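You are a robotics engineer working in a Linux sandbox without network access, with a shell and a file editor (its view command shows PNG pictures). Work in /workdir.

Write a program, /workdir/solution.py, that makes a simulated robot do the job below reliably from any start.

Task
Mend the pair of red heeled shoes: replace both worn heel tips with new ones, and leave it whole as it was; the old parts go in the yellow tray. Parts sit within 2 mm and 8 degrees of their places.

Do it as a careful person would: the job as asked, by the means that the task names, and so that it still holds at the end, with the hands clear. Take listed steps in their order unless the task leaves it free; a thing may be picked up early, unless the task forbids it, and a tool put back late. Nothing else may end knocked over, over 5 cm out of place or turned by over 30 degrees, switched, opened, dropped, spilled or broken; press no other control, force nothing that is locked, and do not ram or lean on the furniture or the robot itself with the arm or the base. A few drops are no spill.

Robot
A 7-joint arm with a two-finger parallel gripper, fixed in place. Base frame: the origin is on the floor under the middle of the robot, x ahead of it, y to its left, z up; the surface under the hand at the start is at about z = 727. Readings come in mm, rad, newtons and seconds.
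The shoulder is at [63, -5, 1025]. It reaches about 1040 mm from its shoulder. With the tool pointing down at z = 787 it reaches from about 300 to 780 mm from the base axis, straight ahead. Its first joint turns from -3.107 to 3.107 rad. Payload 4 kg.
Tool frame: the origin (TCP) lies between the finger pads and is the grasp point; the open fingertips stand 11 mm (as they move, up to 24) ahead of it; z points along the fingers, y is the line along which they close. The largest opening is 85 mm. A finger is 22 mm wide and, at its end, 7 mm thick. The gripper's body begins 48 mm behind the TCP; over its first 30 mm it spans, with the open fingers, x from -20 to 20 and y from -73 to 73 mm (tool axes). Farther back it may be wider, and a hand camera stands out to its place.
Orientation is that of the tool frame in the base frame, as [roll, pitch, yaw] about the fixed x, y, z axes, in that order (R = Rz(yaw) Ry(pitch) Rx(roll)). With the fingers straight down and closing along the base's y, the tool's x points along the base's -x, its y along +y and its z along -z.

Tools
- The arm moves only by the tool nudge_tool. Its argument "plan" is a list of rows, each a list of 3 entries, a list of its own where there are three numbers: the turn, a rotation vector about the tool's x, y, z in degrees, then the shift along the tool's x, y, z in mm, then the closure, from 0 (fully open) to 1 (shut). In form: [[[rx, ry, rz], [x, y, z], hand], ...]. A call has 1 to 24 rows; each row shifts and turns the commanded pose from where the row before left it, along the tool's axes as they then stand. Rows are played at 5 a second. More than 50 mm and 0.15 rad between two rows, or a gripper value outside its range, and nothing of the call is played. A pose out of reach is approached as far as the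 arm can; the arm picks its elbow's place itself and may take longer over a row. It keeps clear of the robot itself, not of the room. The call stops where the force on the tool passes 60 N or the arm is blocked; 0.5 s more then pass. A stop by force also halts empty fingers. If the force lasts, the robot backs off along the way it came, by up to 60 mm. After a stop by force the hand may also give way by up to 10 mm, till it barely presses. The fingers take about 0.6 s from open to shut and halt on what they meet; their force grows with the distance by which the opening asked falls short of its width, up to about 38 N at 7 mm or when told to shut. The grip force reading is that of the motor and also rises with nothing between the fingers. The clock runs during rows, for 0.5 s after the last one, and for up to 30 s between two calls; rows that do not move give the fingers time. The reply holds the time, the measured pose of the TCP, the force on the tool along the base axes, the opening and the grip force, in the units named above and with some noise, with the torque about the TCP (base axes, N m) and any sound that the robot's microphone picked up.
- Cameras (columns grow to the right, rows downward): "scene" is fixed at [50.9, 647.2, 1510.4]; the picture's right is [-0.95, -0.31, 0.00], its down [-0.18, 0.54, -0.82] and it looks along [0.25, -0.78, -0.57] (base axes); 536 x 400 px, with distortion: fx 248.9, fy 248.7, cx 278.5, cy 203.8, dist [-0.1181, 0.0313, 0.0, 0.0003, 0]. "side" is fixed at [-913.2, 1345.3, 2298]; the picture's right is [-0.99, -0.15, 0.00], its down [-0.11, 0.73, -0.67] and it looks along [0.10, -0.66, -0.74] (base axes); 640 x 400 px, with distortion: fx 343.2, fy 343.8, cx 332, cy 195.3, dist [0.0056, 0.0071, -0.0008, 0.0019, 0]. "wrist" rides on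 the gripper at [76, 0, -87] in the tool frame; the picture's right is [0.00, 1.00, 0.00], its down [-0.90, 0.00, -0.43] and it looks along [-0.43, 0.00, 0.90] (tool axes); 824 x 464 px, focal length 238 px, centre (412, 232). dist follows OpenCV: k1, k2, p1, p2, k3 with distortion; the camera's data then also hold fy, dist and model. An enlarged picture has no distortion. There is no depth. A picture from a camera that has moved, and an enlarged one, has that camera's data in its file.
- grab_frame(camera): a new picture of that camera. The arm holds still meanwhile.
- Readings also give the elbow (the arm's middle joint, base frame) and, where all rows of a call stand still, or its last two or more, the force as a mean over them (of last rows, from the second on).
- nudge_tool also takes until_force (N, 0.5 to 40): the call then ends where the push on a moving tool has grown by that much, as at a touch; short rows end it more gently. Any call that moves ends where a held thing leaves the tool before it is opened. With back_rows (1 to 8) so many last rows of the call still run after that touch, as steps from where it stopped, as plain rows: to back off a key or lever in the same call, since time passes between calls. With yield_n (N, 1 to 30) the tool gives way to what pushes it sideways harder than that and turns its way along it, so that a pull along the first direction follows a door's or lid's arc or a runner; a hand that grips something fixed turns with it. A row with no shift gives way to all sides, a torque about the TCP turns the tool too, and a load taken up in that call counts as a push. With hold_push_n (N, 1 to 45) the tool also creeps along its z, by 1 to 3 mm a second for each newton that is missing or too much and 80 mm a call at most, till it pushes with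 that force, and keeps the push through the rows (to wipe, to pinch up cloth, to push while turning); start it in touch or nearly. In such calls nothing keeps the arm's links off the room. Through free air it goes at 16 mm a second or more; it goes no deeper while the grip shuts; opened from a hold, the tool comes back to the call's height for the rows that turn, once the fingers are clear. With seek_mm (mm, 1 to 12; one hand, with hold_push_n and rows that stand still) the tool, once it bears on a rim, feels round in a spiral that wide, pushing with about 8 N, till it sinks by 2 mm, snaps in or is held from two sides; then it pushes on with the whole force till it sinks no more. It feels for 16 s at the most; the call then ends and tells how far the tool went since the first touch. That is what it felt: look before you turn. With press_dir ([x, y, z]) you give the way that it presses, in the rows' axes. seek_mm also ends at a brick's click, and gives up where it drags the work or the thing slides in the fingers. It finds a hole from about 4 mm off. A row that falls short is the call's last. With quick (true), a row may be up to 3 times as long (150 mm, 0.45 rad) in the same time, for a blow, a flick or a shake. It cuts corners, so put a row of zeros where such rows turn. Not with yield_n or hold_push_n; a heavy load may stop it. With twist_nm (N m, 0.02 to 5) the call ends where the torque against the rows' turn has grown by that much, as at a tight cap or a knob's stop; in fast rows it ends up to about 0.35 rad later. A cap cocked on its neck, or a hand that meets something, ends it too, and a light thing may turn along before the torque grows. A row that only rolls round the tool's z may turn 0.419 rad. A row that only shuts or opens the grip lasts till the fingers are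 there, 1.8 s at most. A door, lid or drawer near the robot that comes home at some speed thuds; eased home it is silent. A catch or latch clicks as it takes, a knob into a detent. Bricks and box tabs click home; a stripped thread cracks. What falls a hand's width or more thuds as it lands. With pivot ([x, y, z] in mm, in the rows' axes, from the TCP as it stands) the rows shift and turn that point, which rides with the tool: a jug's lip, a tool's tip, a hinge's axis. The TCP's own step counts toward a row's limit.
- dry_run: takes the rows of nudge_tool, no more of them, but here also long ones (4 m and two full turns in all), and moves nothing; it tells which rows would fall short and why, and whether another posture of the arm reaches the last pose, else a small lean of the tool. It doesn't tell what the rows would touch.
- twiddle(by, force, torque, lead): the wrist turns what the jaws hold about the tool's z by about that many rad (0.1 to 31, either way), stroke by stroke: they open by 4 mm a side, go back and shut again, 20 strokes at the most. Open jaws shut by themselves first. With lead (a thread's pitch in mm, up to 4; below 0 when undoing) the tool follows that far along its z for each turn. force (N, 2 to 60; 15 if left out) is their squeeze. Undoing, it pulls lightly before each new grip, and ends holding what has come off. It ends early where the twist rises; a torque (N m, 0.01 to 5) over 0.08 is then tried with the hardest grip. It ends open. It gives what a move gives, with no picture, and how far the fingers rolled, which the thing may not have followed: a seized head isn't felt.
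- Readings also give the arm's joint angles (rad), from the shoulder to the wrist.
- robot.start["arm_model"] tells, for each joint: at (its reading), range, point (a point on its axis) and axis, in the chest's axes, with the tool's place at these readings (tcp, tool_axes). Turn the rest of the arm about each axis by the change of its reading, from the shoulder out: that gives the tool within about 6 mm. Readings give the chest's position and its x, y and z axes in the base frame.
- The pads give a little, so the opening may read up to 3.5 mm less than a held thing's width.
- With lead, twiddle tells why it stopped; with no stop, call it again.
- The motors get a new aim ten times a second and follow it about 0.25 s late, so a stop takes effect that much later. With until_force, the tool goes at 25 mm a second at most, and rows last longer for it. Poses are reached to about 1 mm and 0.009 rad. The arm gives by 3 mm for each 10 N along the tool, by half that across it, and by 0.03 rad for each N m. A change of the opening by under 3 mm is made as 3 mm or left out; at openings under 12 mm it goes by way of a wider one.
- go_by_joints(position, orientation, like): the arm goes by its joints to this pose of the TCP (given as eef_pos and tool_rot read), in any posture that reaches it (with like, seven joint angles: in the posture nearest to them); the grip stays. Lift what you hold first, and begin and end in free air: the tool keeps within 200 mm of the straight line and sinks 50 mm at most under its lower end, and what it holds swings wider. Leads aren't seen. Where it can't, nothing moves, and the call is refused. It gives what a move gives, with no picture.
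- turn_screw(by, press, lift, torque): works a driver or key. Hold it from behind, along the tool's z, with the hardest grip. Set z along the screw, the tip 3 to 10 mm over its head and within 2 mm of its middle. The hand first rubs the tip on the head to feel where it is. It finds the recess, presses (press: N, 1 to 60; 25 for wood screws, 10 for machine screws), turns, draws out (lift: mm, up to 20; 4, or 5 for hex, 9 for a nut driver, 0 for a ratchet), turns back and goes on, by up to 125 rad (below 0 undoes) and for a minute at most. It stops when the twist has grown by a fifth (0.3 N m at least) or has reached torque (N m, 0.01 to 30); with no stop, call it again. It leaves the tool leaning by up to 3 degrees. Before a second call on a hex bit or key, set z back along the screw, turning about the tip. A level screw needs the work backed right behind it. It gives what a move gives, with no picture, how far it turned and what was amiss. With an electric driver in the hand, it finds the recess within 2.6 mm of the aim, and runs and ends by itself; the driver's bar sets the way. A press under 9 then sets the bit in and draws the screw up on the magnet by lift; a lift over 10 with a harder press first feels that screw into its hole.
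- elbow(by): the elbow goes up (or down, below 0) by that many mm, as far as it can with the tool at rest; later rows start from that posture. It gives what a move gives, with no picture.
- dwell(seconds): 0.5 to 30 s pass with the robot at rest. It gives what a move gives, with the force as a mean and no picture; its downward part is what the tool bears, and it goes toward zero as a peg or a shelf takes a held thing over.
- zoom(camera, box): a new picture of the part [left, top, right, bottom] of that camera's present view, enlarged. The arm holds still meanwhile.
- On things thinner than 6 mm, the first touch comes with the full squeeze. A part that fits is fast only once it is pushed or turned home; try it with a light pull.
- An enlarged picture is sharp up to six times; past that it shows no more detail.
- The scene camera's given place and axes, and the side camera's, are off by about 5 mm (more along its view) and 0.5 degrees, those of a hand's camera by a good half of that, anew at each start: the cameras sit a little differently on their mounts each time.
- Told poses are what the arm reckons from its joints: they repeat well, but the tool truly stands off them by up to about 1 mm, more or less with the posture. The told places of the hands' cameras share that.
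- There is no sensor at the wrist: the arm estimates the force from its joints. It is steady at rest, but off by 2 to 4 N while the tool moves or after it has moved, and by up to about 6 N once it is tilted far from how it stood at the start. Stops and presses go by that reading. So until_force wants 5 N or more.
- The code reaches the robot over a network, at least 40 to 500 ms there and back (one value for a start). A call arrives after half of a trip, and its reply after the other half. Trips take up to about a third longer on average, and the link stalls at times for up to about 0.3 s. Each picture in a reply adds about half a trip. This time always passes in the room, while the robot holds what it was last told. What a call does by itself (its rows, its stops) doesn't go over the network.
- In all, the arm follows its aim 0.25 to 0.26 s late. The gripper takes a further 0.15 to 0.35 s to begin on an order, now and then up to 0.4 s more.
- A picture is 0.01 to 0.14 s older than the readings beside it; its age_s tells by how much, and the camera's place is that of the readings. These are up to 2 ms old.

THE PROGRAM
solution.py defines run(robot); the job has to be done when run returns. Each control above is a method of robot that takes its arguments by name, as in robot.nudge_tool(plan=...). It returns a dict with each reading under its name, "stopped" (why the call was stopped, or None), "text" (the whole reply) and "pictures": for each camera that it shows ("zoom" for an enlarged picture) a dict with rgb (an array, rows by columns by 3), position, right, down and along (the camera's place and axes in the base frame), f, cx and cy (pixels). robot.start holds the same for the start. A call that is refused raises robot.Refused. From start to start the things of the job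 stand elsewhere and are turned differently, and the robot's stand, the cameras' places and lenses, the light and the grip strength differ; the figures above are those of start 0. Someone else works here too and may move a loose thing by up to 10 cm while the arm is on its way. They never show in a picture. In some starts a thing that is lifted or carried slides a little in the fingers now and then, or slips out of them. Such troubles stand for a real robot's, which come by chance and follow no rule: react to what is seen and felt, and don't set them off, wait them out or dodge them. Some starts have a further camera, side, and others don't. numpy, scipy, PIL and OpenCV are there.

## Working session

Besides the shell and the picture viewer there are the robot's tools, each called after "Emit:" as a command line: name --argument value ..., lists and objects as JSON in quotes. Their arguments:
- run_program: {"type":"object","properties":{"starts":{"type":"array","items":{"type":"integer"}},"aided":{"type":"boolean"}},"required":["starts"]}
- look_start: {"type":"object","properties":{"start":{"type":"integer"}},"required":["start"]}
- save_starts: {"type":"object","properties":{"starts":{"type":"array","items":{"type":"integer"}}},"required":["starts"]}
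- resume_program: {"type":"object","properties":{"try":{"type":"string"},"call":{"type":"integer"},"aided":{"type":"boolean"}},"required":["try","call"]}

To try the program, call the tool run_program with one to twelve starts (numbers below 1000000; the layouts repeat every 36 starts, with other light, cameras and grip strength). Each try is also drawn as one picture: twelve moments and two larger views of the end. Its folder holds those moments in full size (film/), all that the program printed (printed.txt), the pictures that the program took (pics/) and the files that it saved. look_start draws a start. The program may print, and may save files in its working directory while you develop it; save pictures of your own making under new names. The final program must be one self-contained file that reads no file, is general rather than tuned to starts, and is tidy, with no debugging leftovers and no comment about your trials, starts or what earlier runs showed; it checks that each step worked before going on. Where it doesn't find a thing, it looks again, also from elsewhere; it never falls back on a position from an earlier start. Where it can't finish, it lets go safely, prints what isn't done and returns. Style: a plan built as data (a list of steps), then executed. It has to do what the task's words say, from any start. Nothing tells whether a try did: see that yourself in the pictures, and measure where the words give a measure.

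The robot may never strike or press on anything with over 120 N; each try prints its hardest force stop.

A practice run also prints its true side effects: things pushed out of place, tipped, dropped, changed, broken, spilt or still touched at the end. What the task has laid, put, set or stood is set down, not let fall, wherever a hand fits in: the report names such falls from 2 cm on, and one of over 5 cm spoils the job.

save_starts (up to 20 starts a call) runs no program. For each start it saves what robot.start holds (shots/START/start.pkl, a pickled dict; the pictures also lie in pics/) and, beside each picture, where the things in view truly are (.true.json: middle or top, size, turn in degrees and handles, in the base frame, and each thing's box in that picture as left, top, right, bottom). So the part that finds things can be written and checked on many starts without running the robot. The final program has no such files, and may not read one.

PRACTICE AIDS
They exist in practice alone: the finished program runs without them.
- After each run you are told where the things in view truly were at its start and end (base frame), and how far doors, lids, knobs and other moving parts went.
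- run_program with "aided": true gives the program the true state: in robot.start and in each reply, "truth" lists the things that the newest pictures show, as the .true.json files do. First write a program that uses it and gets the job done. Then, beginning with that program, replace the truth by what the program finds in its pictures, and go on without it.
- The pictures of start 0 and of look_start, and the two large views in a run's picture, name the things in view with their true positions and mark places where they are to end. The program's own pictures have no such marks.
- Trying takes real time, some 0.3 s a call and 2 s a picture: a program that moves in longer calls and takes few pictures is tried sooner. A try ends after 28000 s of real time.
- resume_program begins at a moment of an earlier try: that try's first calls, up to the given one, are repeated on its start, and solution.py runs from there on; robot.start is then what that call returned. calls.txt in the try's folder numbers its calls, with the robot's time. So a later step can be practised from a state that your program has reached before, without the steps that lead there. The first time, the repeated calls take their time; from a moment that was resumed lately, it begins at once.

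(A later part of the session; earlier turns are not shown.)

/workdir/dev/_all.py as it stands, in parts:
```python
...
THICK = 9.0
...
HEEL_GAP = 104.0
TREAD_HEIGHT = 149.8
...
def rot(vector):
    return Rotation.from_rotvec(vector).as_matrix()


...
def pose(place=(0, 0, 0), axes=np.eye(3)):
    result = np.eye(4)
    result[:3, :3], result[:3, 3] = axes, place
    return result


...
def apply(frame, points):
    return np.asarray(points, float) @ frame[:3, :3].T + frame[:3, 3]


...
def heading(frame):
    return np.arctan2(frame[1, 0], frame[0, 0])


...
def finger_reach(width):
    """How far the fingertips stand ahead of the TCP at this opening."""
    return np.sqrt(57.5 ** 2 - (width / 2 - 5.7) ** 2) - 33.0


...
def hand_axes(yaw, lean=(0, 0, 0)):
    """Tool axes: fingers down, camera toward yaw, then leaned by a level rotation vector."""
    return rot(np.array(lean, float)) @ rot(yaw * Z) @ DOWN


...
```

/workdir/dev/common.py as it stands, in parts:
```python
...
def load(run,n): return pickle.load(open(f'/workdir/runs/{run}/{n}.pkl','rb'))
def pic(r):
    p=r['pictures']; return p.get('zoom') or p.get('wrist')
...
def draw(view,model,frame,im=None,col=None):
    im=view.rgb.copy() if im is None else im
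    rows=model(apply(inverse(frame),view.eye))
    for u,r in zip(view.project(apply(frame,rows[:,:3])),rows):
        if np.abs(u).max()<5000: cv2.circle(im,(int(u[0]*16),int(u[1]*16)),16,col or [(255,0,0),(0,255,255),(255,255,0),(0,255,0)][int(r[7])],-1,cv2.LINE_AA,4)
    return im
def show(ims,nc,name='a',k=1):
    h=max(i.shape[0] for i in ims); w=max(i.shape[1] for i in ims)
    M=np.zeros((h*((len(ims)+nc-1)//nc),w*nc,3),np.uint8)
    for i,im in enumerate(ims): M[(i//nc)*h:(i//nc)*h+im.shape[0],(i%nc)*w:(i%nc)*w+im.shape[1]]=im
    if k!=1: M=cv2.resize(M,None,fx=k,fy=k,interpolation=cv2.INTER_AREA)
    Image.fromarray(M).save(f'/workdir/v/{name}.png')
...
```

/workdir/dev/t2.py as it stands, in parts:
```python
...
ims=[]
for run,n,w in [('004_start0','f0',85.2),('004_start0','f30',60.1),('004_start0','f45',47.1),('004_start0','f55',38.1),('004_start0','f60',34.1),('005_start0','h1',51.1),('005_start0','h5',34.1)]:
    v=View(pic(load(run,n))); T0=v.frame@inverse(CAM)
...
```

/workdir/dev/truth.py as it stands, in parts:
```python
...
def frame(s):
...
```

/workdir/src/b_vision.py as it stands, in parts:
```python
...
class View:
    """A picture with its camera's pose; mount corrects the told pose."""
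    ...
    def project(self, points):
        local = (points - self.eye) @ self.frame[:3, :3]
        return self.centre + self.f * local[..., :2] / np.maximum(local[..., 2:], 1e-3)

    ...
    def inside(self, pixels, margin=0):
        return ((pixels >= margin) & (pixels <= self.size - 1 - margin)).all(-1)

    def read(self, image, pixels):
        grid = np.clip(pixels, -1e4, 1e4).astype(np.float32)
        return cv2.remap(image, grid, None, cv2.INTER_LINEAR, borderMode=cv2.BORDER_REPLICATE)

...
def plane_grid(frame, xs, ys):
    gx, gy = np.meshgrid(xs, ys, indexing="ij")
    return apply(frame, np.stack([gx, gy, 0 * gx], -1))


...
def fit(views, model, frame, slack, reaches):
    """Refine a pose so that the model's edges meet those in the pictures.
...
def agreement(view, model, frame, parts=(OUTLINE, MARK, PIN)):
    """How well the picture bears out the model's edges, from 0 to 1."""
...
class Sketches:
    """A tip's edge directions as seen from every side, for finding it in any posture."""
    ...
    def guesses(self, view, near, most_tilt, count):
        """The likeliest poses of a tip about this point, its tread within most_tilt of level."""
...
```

Emit:
run_program --starts '[0,10,17,30]' --aided true

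```text
start 0: the program ran to its end; ended at 29 s after 28 calls; force stops 0; side effects: none; picture: runs/006_start0/film.png
truly, at the start (base frame, mm): black heel tip middle [481.0, 397.0, 737.0], turned -137.0 degrees; black heel tip middle [561.0, 347.0, 736.0], turned -11.0 degrees; worn heel tip middle [490.0, 86.0, 867.0], turned 3.0 degrees; worn heel tip middle [485.0, 190.0, 867.0], turned 3.0 degrees; scrap top [520.0, -60.0, 731.0], turned -87.0 degrees; blue centre cleat middle [416.0, 452.0, 745.0], turned -87.0 degrees; short orange stud middle [414.0, 498.0, 747.0], turned -87.0 degrees; short orange stud middle [411.0, 544.0, 747.0], turned -87.0 degrees
truly, at the end (base frame, mm): black heel tip middle [481.0, 397.0, 737.0], turned -137.0 degrees; black heel tip middle [561.0, 347.0, 736.0], turned -11.0 degrees; worn heel tip middle [490.0, 86.0, 867.0], turned 3.0 degrees; worn heel tip middle [485.0, 190.0, 867.0], turned 3.0 degrees; scrap top [520.0, -60.0, 731.0], turned -87.0 degrees; blue centre cleat middle [416.0, 452.0, 745.0], turned -87.0 degrees; short orange stud middle [414.0, 498.0, 747.0], turned -87.0 degrees; short orange stud middle [411.0, 544.0, 747.0], turned -87.0 degrees; short orange stud middle [409.0, 590.0, 747.0], turned -87.0 degrees; short orange stud middle [407.0, 636.0, 747.0], turned -87.0 degrees
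swing True
cal True [ 0.82 -0.01  6.37] [-0.   -0.01  0.01]
guess [491. 135. 730.] [array([484.84, 188.64, 876.59]), array([490.69,  85.36, 876.64])] [0.9196313301684926, 0.915273819904606]
worn 1 1 [484.97 190.33 876.29] 3.2356328239931877 0.9461350063102836
worn 1 -1 [491.    86.51 877.68] 3.2563048573423283 0.8910174631252022
worn -1 1 [484.26 190.72 875.41] 3.327691258145201 0.9340484645687686
worn -1 -1 [490.23  86.72 875.94] 3.0760897030814602 0.9440791883135182
True -0.37
True -0.707
True -0.607

start 10: the program ran to its end; ended at 27 s after 28 calls; force stops 0; side effects: none; picture: runs/006_start10/film.png
truly, at the start (base frame, mm): black heel tip middle [495.0, 87.0, 737.0], turned -102.0 degrees; black heel tip middle [589.0, 222.0, 739.0], turned 80.0 degrees; worn heel tip middle [555.0, 51.0, 868.0], turned -1.0 degrees; worn heel tip middle [557.0, 155.0, 868.0], turned -1.0 degrees; scrap top [574.0, -98.0, 732.0], turned -91.0 degrees; yellow tray middle [574.0, -98.0, 742.0], turned -91.0 degrees
truly, at the end (base frame, mm): black heel tip middle [495.0, 87.0, 737.0], turned -102.0 degrees; black heel tip middle [589.0, 222.0, 739.0], turned 80.0 degrees; worn heel tip middle [555.0, 51.0, 868.0], turned -1.0 degrees; worn heel tip middle [557.0, 155.0, 868.0], turned -1.0 degrees; scrap top [574.0, -98.0, 732.0], turned -91.0 degrees; blue centre cleat middle [506.0, 421.0, 747.0], turned -91.0 degrees; short orange stud middle [507.0, 467.0, 748.0], turned -91.0 degrees; short orange stud middle [508.0, 513.0, 748.0], turned -91.0 degrees; short orange stud middle [509.0, 559.0, 748.0], turned -91.0 degrees; short orange stud middle [510.0, 605.0, 748.0], turned -91.0 degrees; yellow tray middle [574.0, -98.0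, 742.0], turned -91.0 degrees
swing True
cal True [ 1.96  0.29 -4.04] [0.   0.02 0.04]
guess [557. 103. 730.] [array([556.06, 154.96, 879.39]), array([554.23,  51.4 , 879.01])] [0.9295617462941739, 0.92835871725505]
worn 1 1 [557.32 155.08 878.16] -1.2204083235375098 0.9451786211875222
worn 1 -1 [555.24  51.09 878.26] -1.0919154954687635 0.9184138716266933
worn -1 1 [557.22 155.23 878.52] -1.148313253599552 0.9098724149340952
worn -1 -1 [555.24  51.24 878.26] -1.1618958836045485 0.9483673253917686
True -0.508
True -0.833
True -0.703

start 17: the program ran to its end; ended at 25 s after 29 calls; force stops 0; side effects: none; picture: runs/006_start17/film.png
truly, at the start (base frame, mm): black heel tip middle [471.0, 276.0, 746.0], turned -8.0 degrees; black heel tip middle [437.0, 509.0, 747.0], turned -10.0 degrees; worn heel tip middle [616.0, 309.0, 876.0], turned 83.0 degrees; worn heel tip middle [513.0, 322.0, 876.0], turned 83.0 degrees; scrap top [765.0, 314.0, 740.0], turned -7.0 degrees; blue centre cleat middle [243.0, 298.0, 755.0], turned -7.0 degrees
truly, at the end (base frame, mm): black heel tip middle [471.0, 276.0, 746.0], turned -8.0 degrees; black heel tip middle [437.0, 509.0, 747.0], turned -10.0 degrees; worn heel tip middle [616.0, 309.0, 876.0], turned 83.0 degrees; worn heel tip middle [513.0, 322.0, 876.0], turned 83.0 degrees; scrap top [765.0, 314.0, 740.0], turned -7.0 degrees; short orange stud middle [151.0, 309.0, 756.0], turned -7.0 degrees; short orange stud middle [106.0, 315.0, 756.0], turned -7.0 degrees; short orange stud middle [60.0, 320.0, 756.0], turned -7.0 degrees
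swing True
cal True [ 2.33  0.67 -0.55] [-0.    0.01  0.04]
guess [606. 267. 730.] [array([616.3 , 310.32, 885.54]), array([588.03, 217.94, 880.06])] [0.497777883881445, 0.3309988665580107]
guess [567. 322. 730.] [array([512.92, 321.9 , 885.26]), array([615.31, 308.85, 887.07])] [0.7265149795121078, 0.7691548954180164]
worn 1 1 [512.76 321.87 885.07] 83.33851926424745 0.9512534650130073
worn 1 -1 [615.98 309.73 885.94] 83.33826317493107 0.8881345735872811
worn -1 1 [512.36 321.12 884.96] 83.35102125012865 0.9060773891981089
worn -1 -1 [615.82 309.18 884.94] 83.31502656352941 0.9515115419898155
True 1.028
True 0.522
True 0.449

start 30: the program ran to its end; ended at 46 s after 28 calls; force stops 0; side effects: none; picture: runs/006_start30/film.png
truly, at the start (base frame, mm): black heel tip middle [359.0, 503.0, 740.0], turned -45.0 degrees; black heel tip middle [523.0, 278.0, 741.0], turned 107.0 degrees; worn heel tip middle [522.0, 347.0, 871.0], turned 84.0 degrees; worn heel tip middle [418.0, 358.0, 871.0], turned 84.0 degrees; scrap top [671.0, 353.0, 735.0], turned -6.0 degrees
truly, at the end (base frame, mm): black heel tip middle [359.0, 503.0, 740.0], turned -45.0 degrees; black heel tip middle [523.0, 278.0, 741.0], turned 107.0 degrees; worn heel tip middle [522.0, 347.0, 871.0], turned 84.0 degrees; worn heel tip middle [418.0, 358.0, 871.0], turned 84.0 degrees; scrap top [671.0, 353.0, 735.0], turned -6.0 degrees; yellow tray middle [671.0, 353.0, 745.0], turned -6.0 degrees; blue centre cleat middle [149.0, 331.0, 749.0], turned -6.0 degrees; short orange stud middle [103.0, 336.0, 751.0], turned -6.0 degrees
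swing True
cal True [ 1.96 -0.06 -3.9 ] [-0.   -0.01 -0.03]
guess [474. 358. 730.] [array([421.17, 357.95, 882.03]), array([524.06, 346.04, 882.79])] [0.6289235418977578, 0.6923144780727255]
worn 1 1 [418.99 358.77 880.66] 83.52713735769169 0.9471411791991299
worn 1 -1 [522.2  347.11 881.45] 83.5246314346795 0.8893200601403398
worn -1 1 [419.05 359.52 881.12] 83.4287271456768 0.9089198790848193
worn -1 -1 [522.44 347.75 881.03] 83.38716700621283 0.9520988935252535
True 0.555
True 0.003
True -0.037
```

```bash
cd /workdir/dev; cat >> common.py <<'EOF'
def unpack(e):
    F,f,c,png=e; v=View(dict(position=F[:3,3],right=F[:3,0],down=F[:3,1],along=F[:3,2],f=f,cx=c[0]+.5,cy=c[1]+.5,rgb=cv2.imdecode(png,1))); return v
def data(run):
    D=pickle.load(open(f'/workdir/runs/{run}/data.pkl','rb'))
    return {k:(unpack(e) if isinstance(e,tuple) else e) for k,e in D.items()}
EOF
cat > t4.py <<'EOF'
from common import *
t=time.time(); S=Sketches(new_tip_edges); print(time.time()-t)
ims=[]
for s in (0,10,17,30):
    D=data(f'006_start{s}')
    if s in (10,30): ims+=[D[f'v{k}'].rgb for k in range(3)]
    row=[]
    for k,tr in enumerate(D['truth']):
        c=np.array(tr['centre'],float)
        for j in (0,1):
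            v=D[f't{k}{j}']; t=time.time()
            G=S.guesses(v,c+[4,-3,5],np.pi,10); t1=time.time()-t
            F=[fit([v],new_tip_edges,g,(5,5,4,.2,.2,.2),(2.5,2,1.5,1,1,.7,.5,.5)) for g in G]
            A=np.array([agreement(v,new_tip_edges,f) for f in F]); f=F[A.argmax()]
            print(s,k,j,A,round(t1,2),round(time.time()-t,2),apply(f,-10.15*Z)-c,np.degrees(heading(f)).round(1),tr['yaw'],np.degrees(np.arccos(f[2,2])).round(1),tr['tilt'])
            row.append(draw(v,new_tip_edges,f)[26:438,206:618])
    ims+=[np.hstack(row[:2]),np.hstack(row[2:])]+([] if s in(0,17) else [])
show(ims,3,k=.75)
EOF
python3 t4.py
```

```text
0.4451460838317871
0 0 0 [0.97 0.89 0.97 0.79 0.47 0.9  0.86 0.97 0.9  0.44] 0.08 0.17 [ 0.58 -1.03 -0.66] -136.2 -137.0 1.3 0
0 0 1 [0.95 0.95 0.94 0.77 0.84 0.92 0.45 0.9  0.86 0.46] 0.08 0.16 [ 1.15 -1.17 -0.48] -136.2 -137.0 1.4 0
0 1 0 [0.91 0.84 0.91 0.63 0.91 0.57 0.61 0.61 0.66 0.55] 0.07 0.17 [ 0.84 -0.75 -0.59] -10.4 -11.0 35.6 35
0 1 1 [0.93 0.78 0.92 0.77 0.84 0.37 0.73 0.86 0.37 0.4 ] 0.08 0.17 [ 1.28 -1.11 -1.07] -11.6 -11.0 35.1 35
10 0 0 [0.94 0.94 0.69 0.86 0.63 0.65 0.57 0.29 0.41 0.93] 0.07 0.16 [ 0.21  0.8  -0.15] -101.5 -102.0 35.3 35
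10 0 1 [0.89 0.88 0.89 0.63 0.49 0.64 0.66 0.83 0.88 0.34] 0.07 0.16 [-5.85  1.51  7.92] -101.8 -102.0 145.8 35
10 1 0 [0.84 0.91 0.52 0.53 0.73 0.91 0.83 0.7  0.76 0.44] 0.07 0.16 [0.39 1.11 0.18] 79.8 80.0 6.1 6
10 1 1 [0.97 0.84 0.88 0.53 0.84 0.48 0.43 0.9  0.41 0.9 ] 0.07 0.16 [-0.1   1.25 -1.1 ] 79.9 80.0 7.1 6
17 0 0 [0.94 0.78 0.66 0.87 0.34 0.44 0.61 0.64 0.74 0.35] 0.07 0.16 [-0.11 -0.59 -1.85] -7.7 -8.0 35.3 35
17 0 1 [0.87 0.88 0.66 0.87 0.86 0.8  0.64 0.41 0.86 0.47] 0.07 0.16 [-0.8  -6.19  6.59] -8.2 -8.0 145.4 35
17 1 0 [0.96 0.92 0.86 0.47 0.87 0.46 0.97 0.84 0.48 0.81] 0.07 0.17 [ 0.56  0.52 -2.32] -9.5 -10.0 3.1 0
17 1 1 [0.91 0.9  0.9  0.51 0.71 0.91 0.74 0.43 0.88 0.83] 0.07 0.16 [ 0.75  0.06 -1.42] -9.3 -10.0 1.1 0
30 0 0 [0.88 0.42 0.75 0.62 0.73 0.59 0.44 0.35 0.64 0.59] 0.07 0.16 [1.8  1.52 0.39] -45.1 -45.0 36.5 35
30 0 1 [0.92 0.89 0.71 0.87 0.69 0.5  0.83 0.39 0.64 0.66] 0.07 0.16 [1.54 0.83 0.58] -44.4 -45.0 35.6 35
30 1 0 [0.89 0.91 0.91 0.95 0.41 0.41 0.83 0.98 0.38 0.81] 0.07 0.16 [ 1.1   0.89 11.23] 106.7 107.0 175.3 0
30 1 1 [0.96 0.96 0.85 0.88 0.43 0.43 0.78 0.96 0.8  0.96] 0.07 0.16 [ 1.26  0.27 -0.55] 106.6 107.0 0.9 0
```

View /workdir/v/a.png

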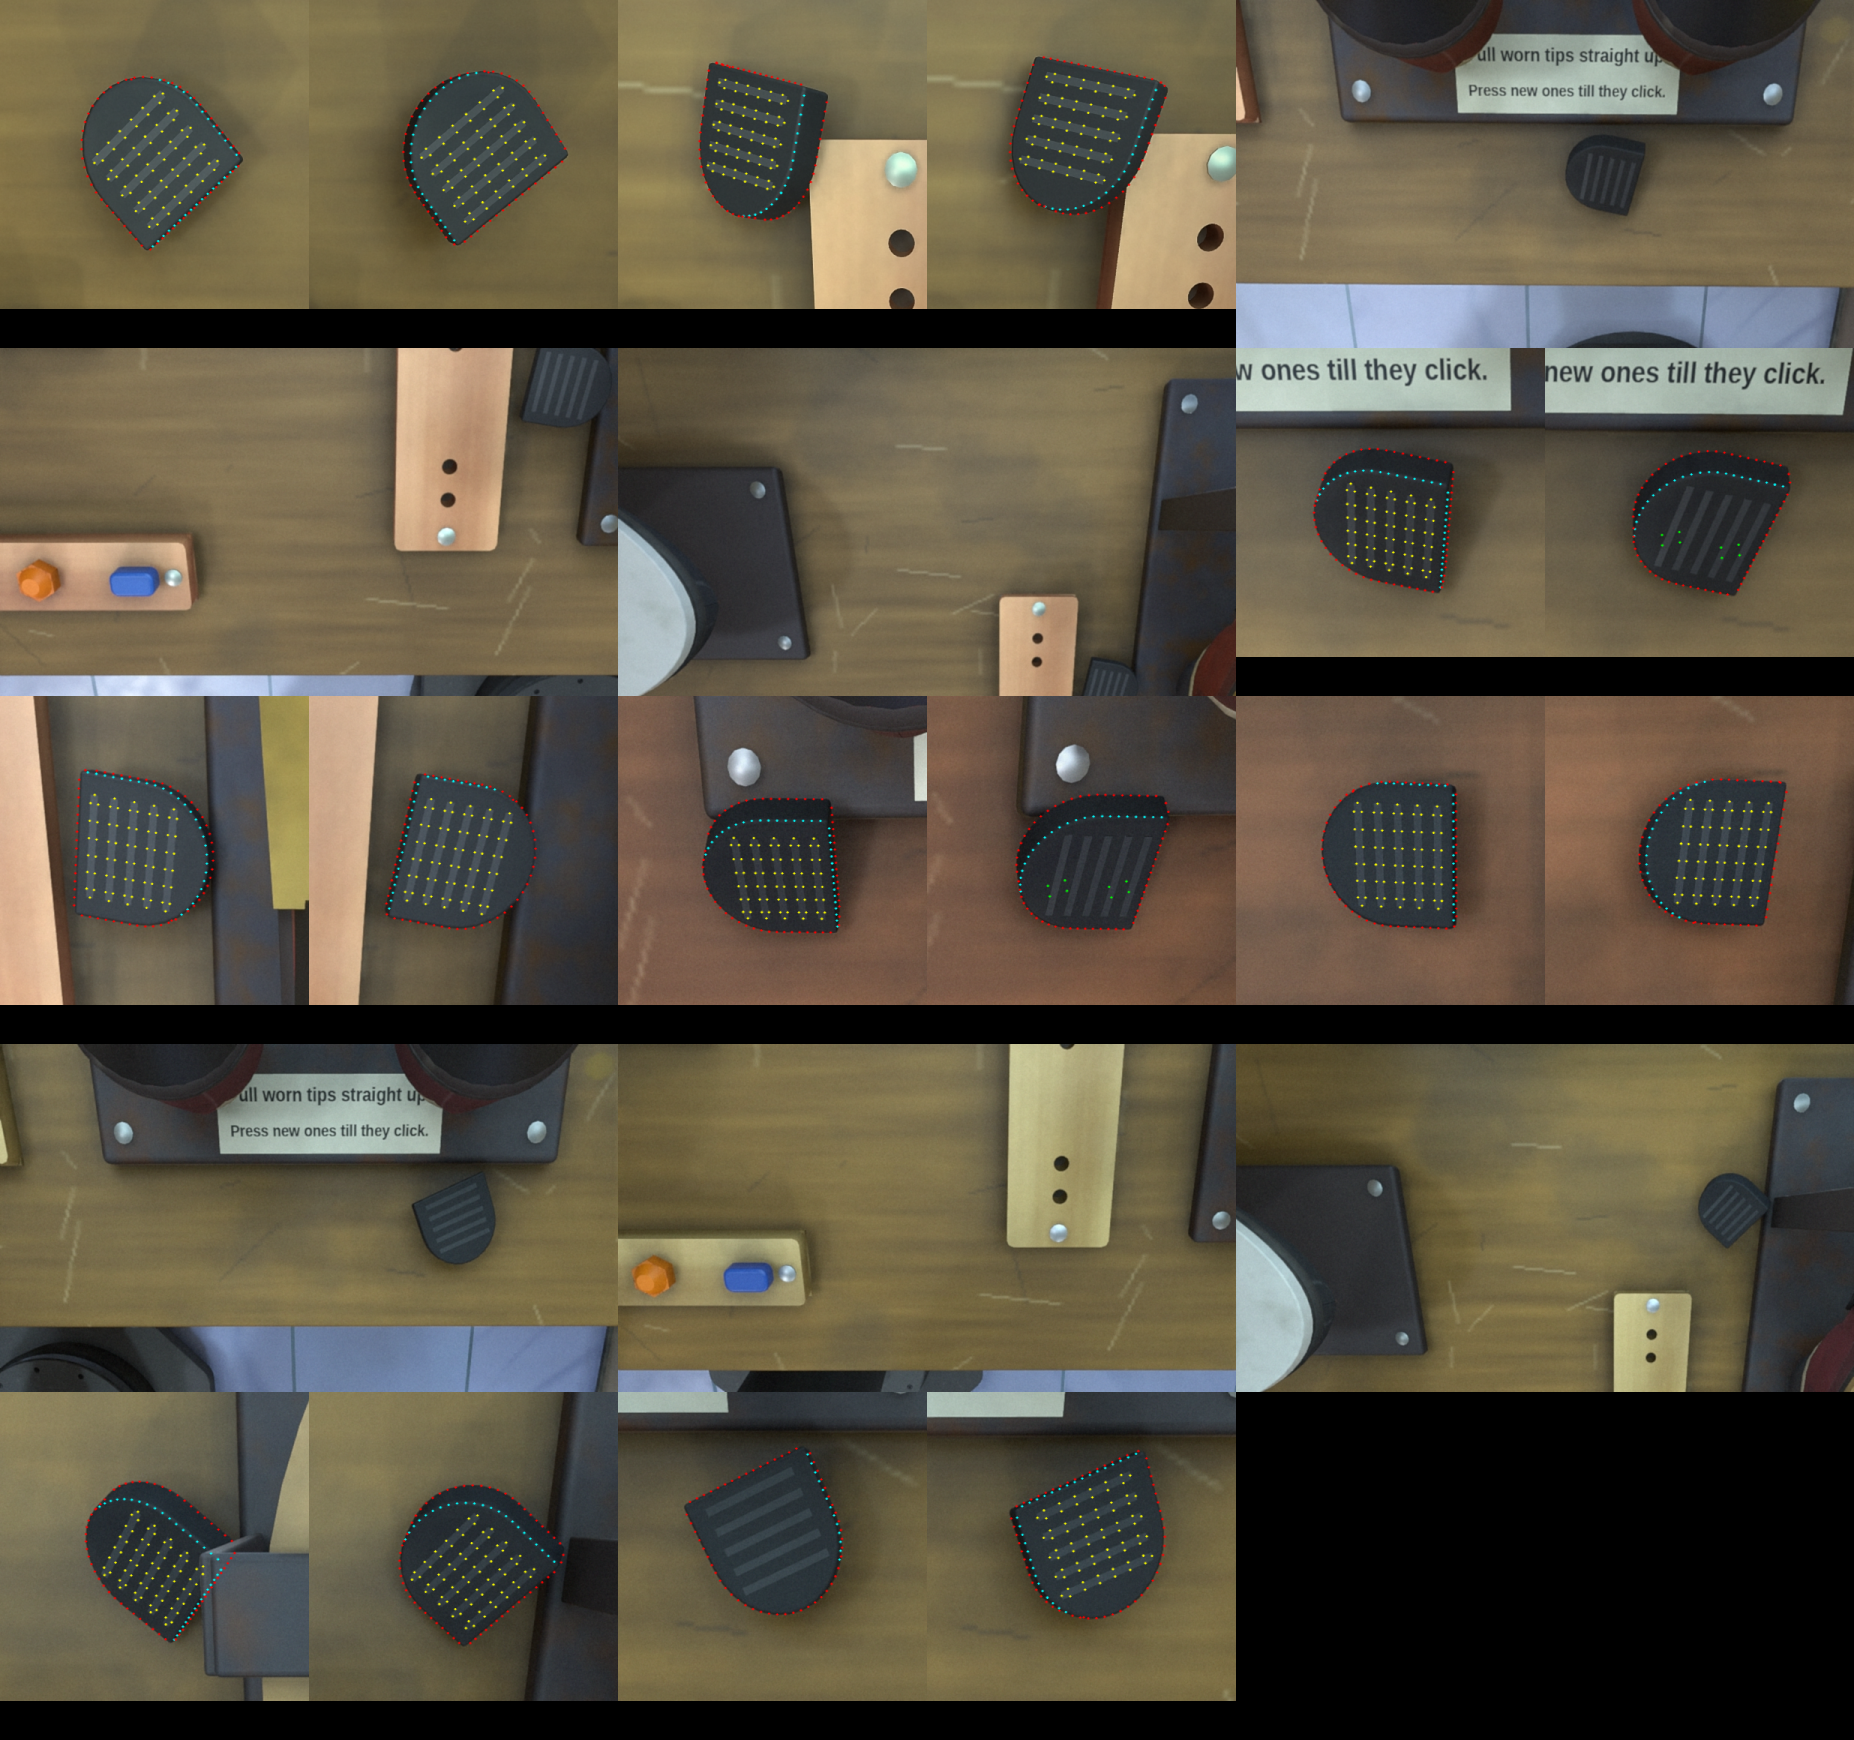

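```bash
cd /workdir/dev; cat > t5.py <<'EOF'
from common import *
D=data('006_start0'); M=D['mount']; B=pose([487.5,138.4,726.6],rot(Z*np.radians(3.2)))
def rect(v,F,xs,ys,flip=False):
    g=plane_grid(B@F,xs,ys); u=v.project(g); im=v.read(v.rgb,u)*v.inside(u)[...,None].astype('u1'); im=(255*(im/255.)**.65).astype('u1').copy()
    for i,x in enumerate(xs):
        if abs(x%50)<1e-6: im[i,::3]=(0,255,255); cv2.putText(im,str(int(x)),(2,i-2),0,.4,(255,0,0),1)
    for j,y in enumerate(ys):
        if abs(y%50)<1e-6: im[::3,j]=(0,255,255); cv2.putText(im,str(int(y)),(j+2,10),0,.4,(255,0,0),1)
    return im
V=lambda n:View(pic(load('004_start0',n)),M)
if __name__=='__main__':
    side=lambda y:pose((0,y,0),np.array([Z,X,Y]).T)
    ims=[rect(V('W6'),side(52),np.arange(200,-20,-.5),np.arange(-100,280,.5)),rect(V('W5'),side(52),np.arange(200,-20,-.5),np.arange(-100,280,.5)),
     rect(V('W1'),pose((0,0,8)),np.arange(-130,230,1.),np.arange(-300,460,1.)),rect(V('W2'),pose((0,0,8)),np.arange(-130,230,1.),np.arange(0,760,1.)),
     rect(V('W0'),pose((0,0,140)),np.arange(-130,270,1.),np.arange(-300,460,1.)),rect(V('W2'),pose((0,0,140)),np.arange(-130,270,1.),np.arange(0,760,1.))]
    show(ims,2)
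EOF
python3 t5.py
```

```text
(no output)
```

View /workdir/v/a.png

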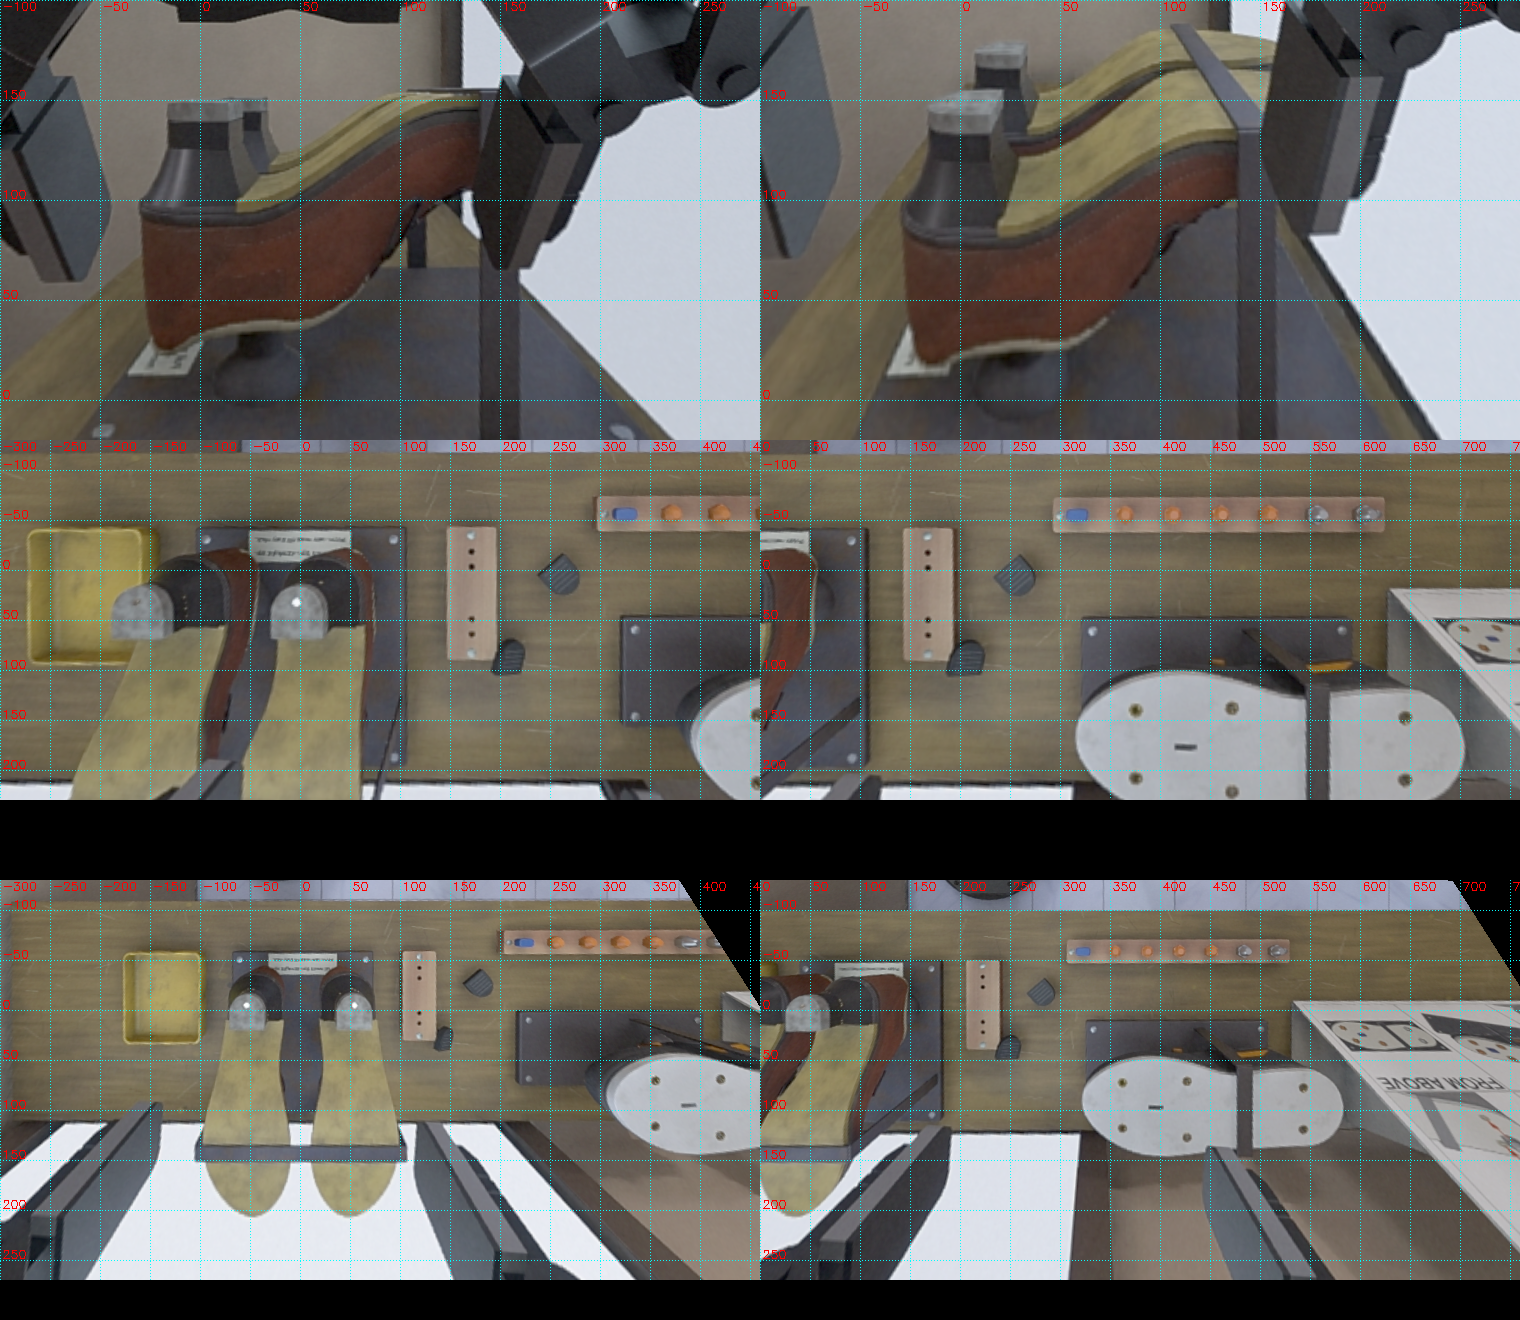

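```bash
cd /workdir/src; cat > d_space.py <<'EOF'
# ---------------------------------------------------------------- room to move
# Boxes are (x0, x1, y0, y1, z0, z1).

SHOE = [(-31, 45, -33, 33, 0, 100), (-24, 22, -25, 25, 0, 114), (-17, 17, -17, 17, 0, TREAD_HEIGHT - THICK),
        (45, 70, -35, 35, 0, 126), (70, 100, -40, 40, 0, 148), (100, 205, -45, 45, 0, 154)]
FIXTURES = {
    "bench": [(-118, 210, -450, 1200, -40, 0)],
    "walls": [(212, 400, -600, 1200, -40, 900), (-400, 400, -600, -450, -40, 900)],
    "stand": [(-43, 196, -106, 106, 0, 8), (130, 147, -103, 103, 0, 156)],
    "shoes": [np.add(box, np.array([0, 0, 1, 1, 0, 0]) * side * HEEL_GAP / 2) for box in SHOE for side in (1, -1)],
    "block": [(-43, 87, 147, 194, 0, 14)],
    "stud rack": [(-73, -39, 295, 622, 0, 14), (-66, -46, 305, 612, 0, 30)],
    "boot": [(46, 155, 321, 592, 0, 8), (62, 136, 322, 590, 0, 145), (44, 150, 345, 565, 0, 145)],
    "poster": [(10, 212, 620, 1200, 0, 420)],
}
HAND_BODY = [(-30, 30, -38, 38, -85, -62), (-40, 40, -40, 40, -150, -85), (-47, 47, -47, 47, -360, -150),
             (30, 100, -22, 22, -125, -80), (40, 85, -48, 48, -175, -130), (-75, -35, -20, 20, -125, -80)]


def finger_boxes(width):
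    """One finger and its links, in the tool's frame."""
    face, end = width / 2, finger_reach(width)
    knuckle = min(68, 54 + 0.5 * width)
    return [(-11, 11, face, face + 7, end - 38, end), (-8, 8, face + 7, face + 13, end - 40, end - 11),
            (-14, 14, face + 3, face + 18, end - 48, end - 36), (-19.5, 19.5, face - 4, face + 32, end - 62, end - 44),
            (-19.5, 19.5, 8, (face + 32 + knuckle) / 2, -58, end - 62), (-19.5, 19.5, 8, knuckle, -88, -58)]
EOF
cd ../dev; cat >> common.py <<'EOF'
def wire(view,F,boxes,im=None,col=(0,255,0)):
    im=(255*(view.rgb/255.)**.7).astype('u1') if im is None else im
    for b in boxes:
        C=np.array(list(itertools.product(b[0:2],b[2:4],b[4:6])),float)
        for i in range(8):
            for k in (1,2,4):
                if not i&k:
                    P=apply(F,np.linspace(C[i],C[i|k],30)); P=P[(P-view.eye)@view.frame[:3,2]>20]
                    if len(P)>1: cv2.polylines(im,[(view.project(P)*16).astype('i4')],False,col,1,cv2.LINE_AA,4)
    return im
EOF
cat > t6.py <<'EOF'
from t5 import *
ims=[]
for n in ['w4','W5','W9']:
    v=V(n); ims.append(wire(v,B,sum([b for k,b in FIXTURES.items() if k not in('walls',)],[])))
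y0=np.radians(2.8)
for n,p,yaw,w in [('g0',(476.4,368.3,1007.3),y0+np.pi,85),('g1',(475.3,367.1,1006.1),y0+np.pi+1.4-.07,47),('g2',(475,367.1,1006.1),y0+np.pi-.2-.067,47)]:
    pc=dict(pic(load('004_start0',n))); pc['rgb']=cv2.resize(pc['rgb'],None,fx=1.16,fy=1.16)
    for k in('f','cx','cy'): pc[k]*=1.16
    v=View(pc); T=pose(p,hand_axes(yaw)); im=wire(v,T,HAND_BODY); im=wire(v,T,finger_boxes(w),im,(255,0,0)); im=wire(v,T@pose(axes=rot(Z*np.pi)),finger_boxes(w),im,(255,0,0)); ims.append(im)
show([ims[i] for i in (0,3,1,4,2,5)],2)
EOF
python3 t6.py
```

```text
(no output)
```

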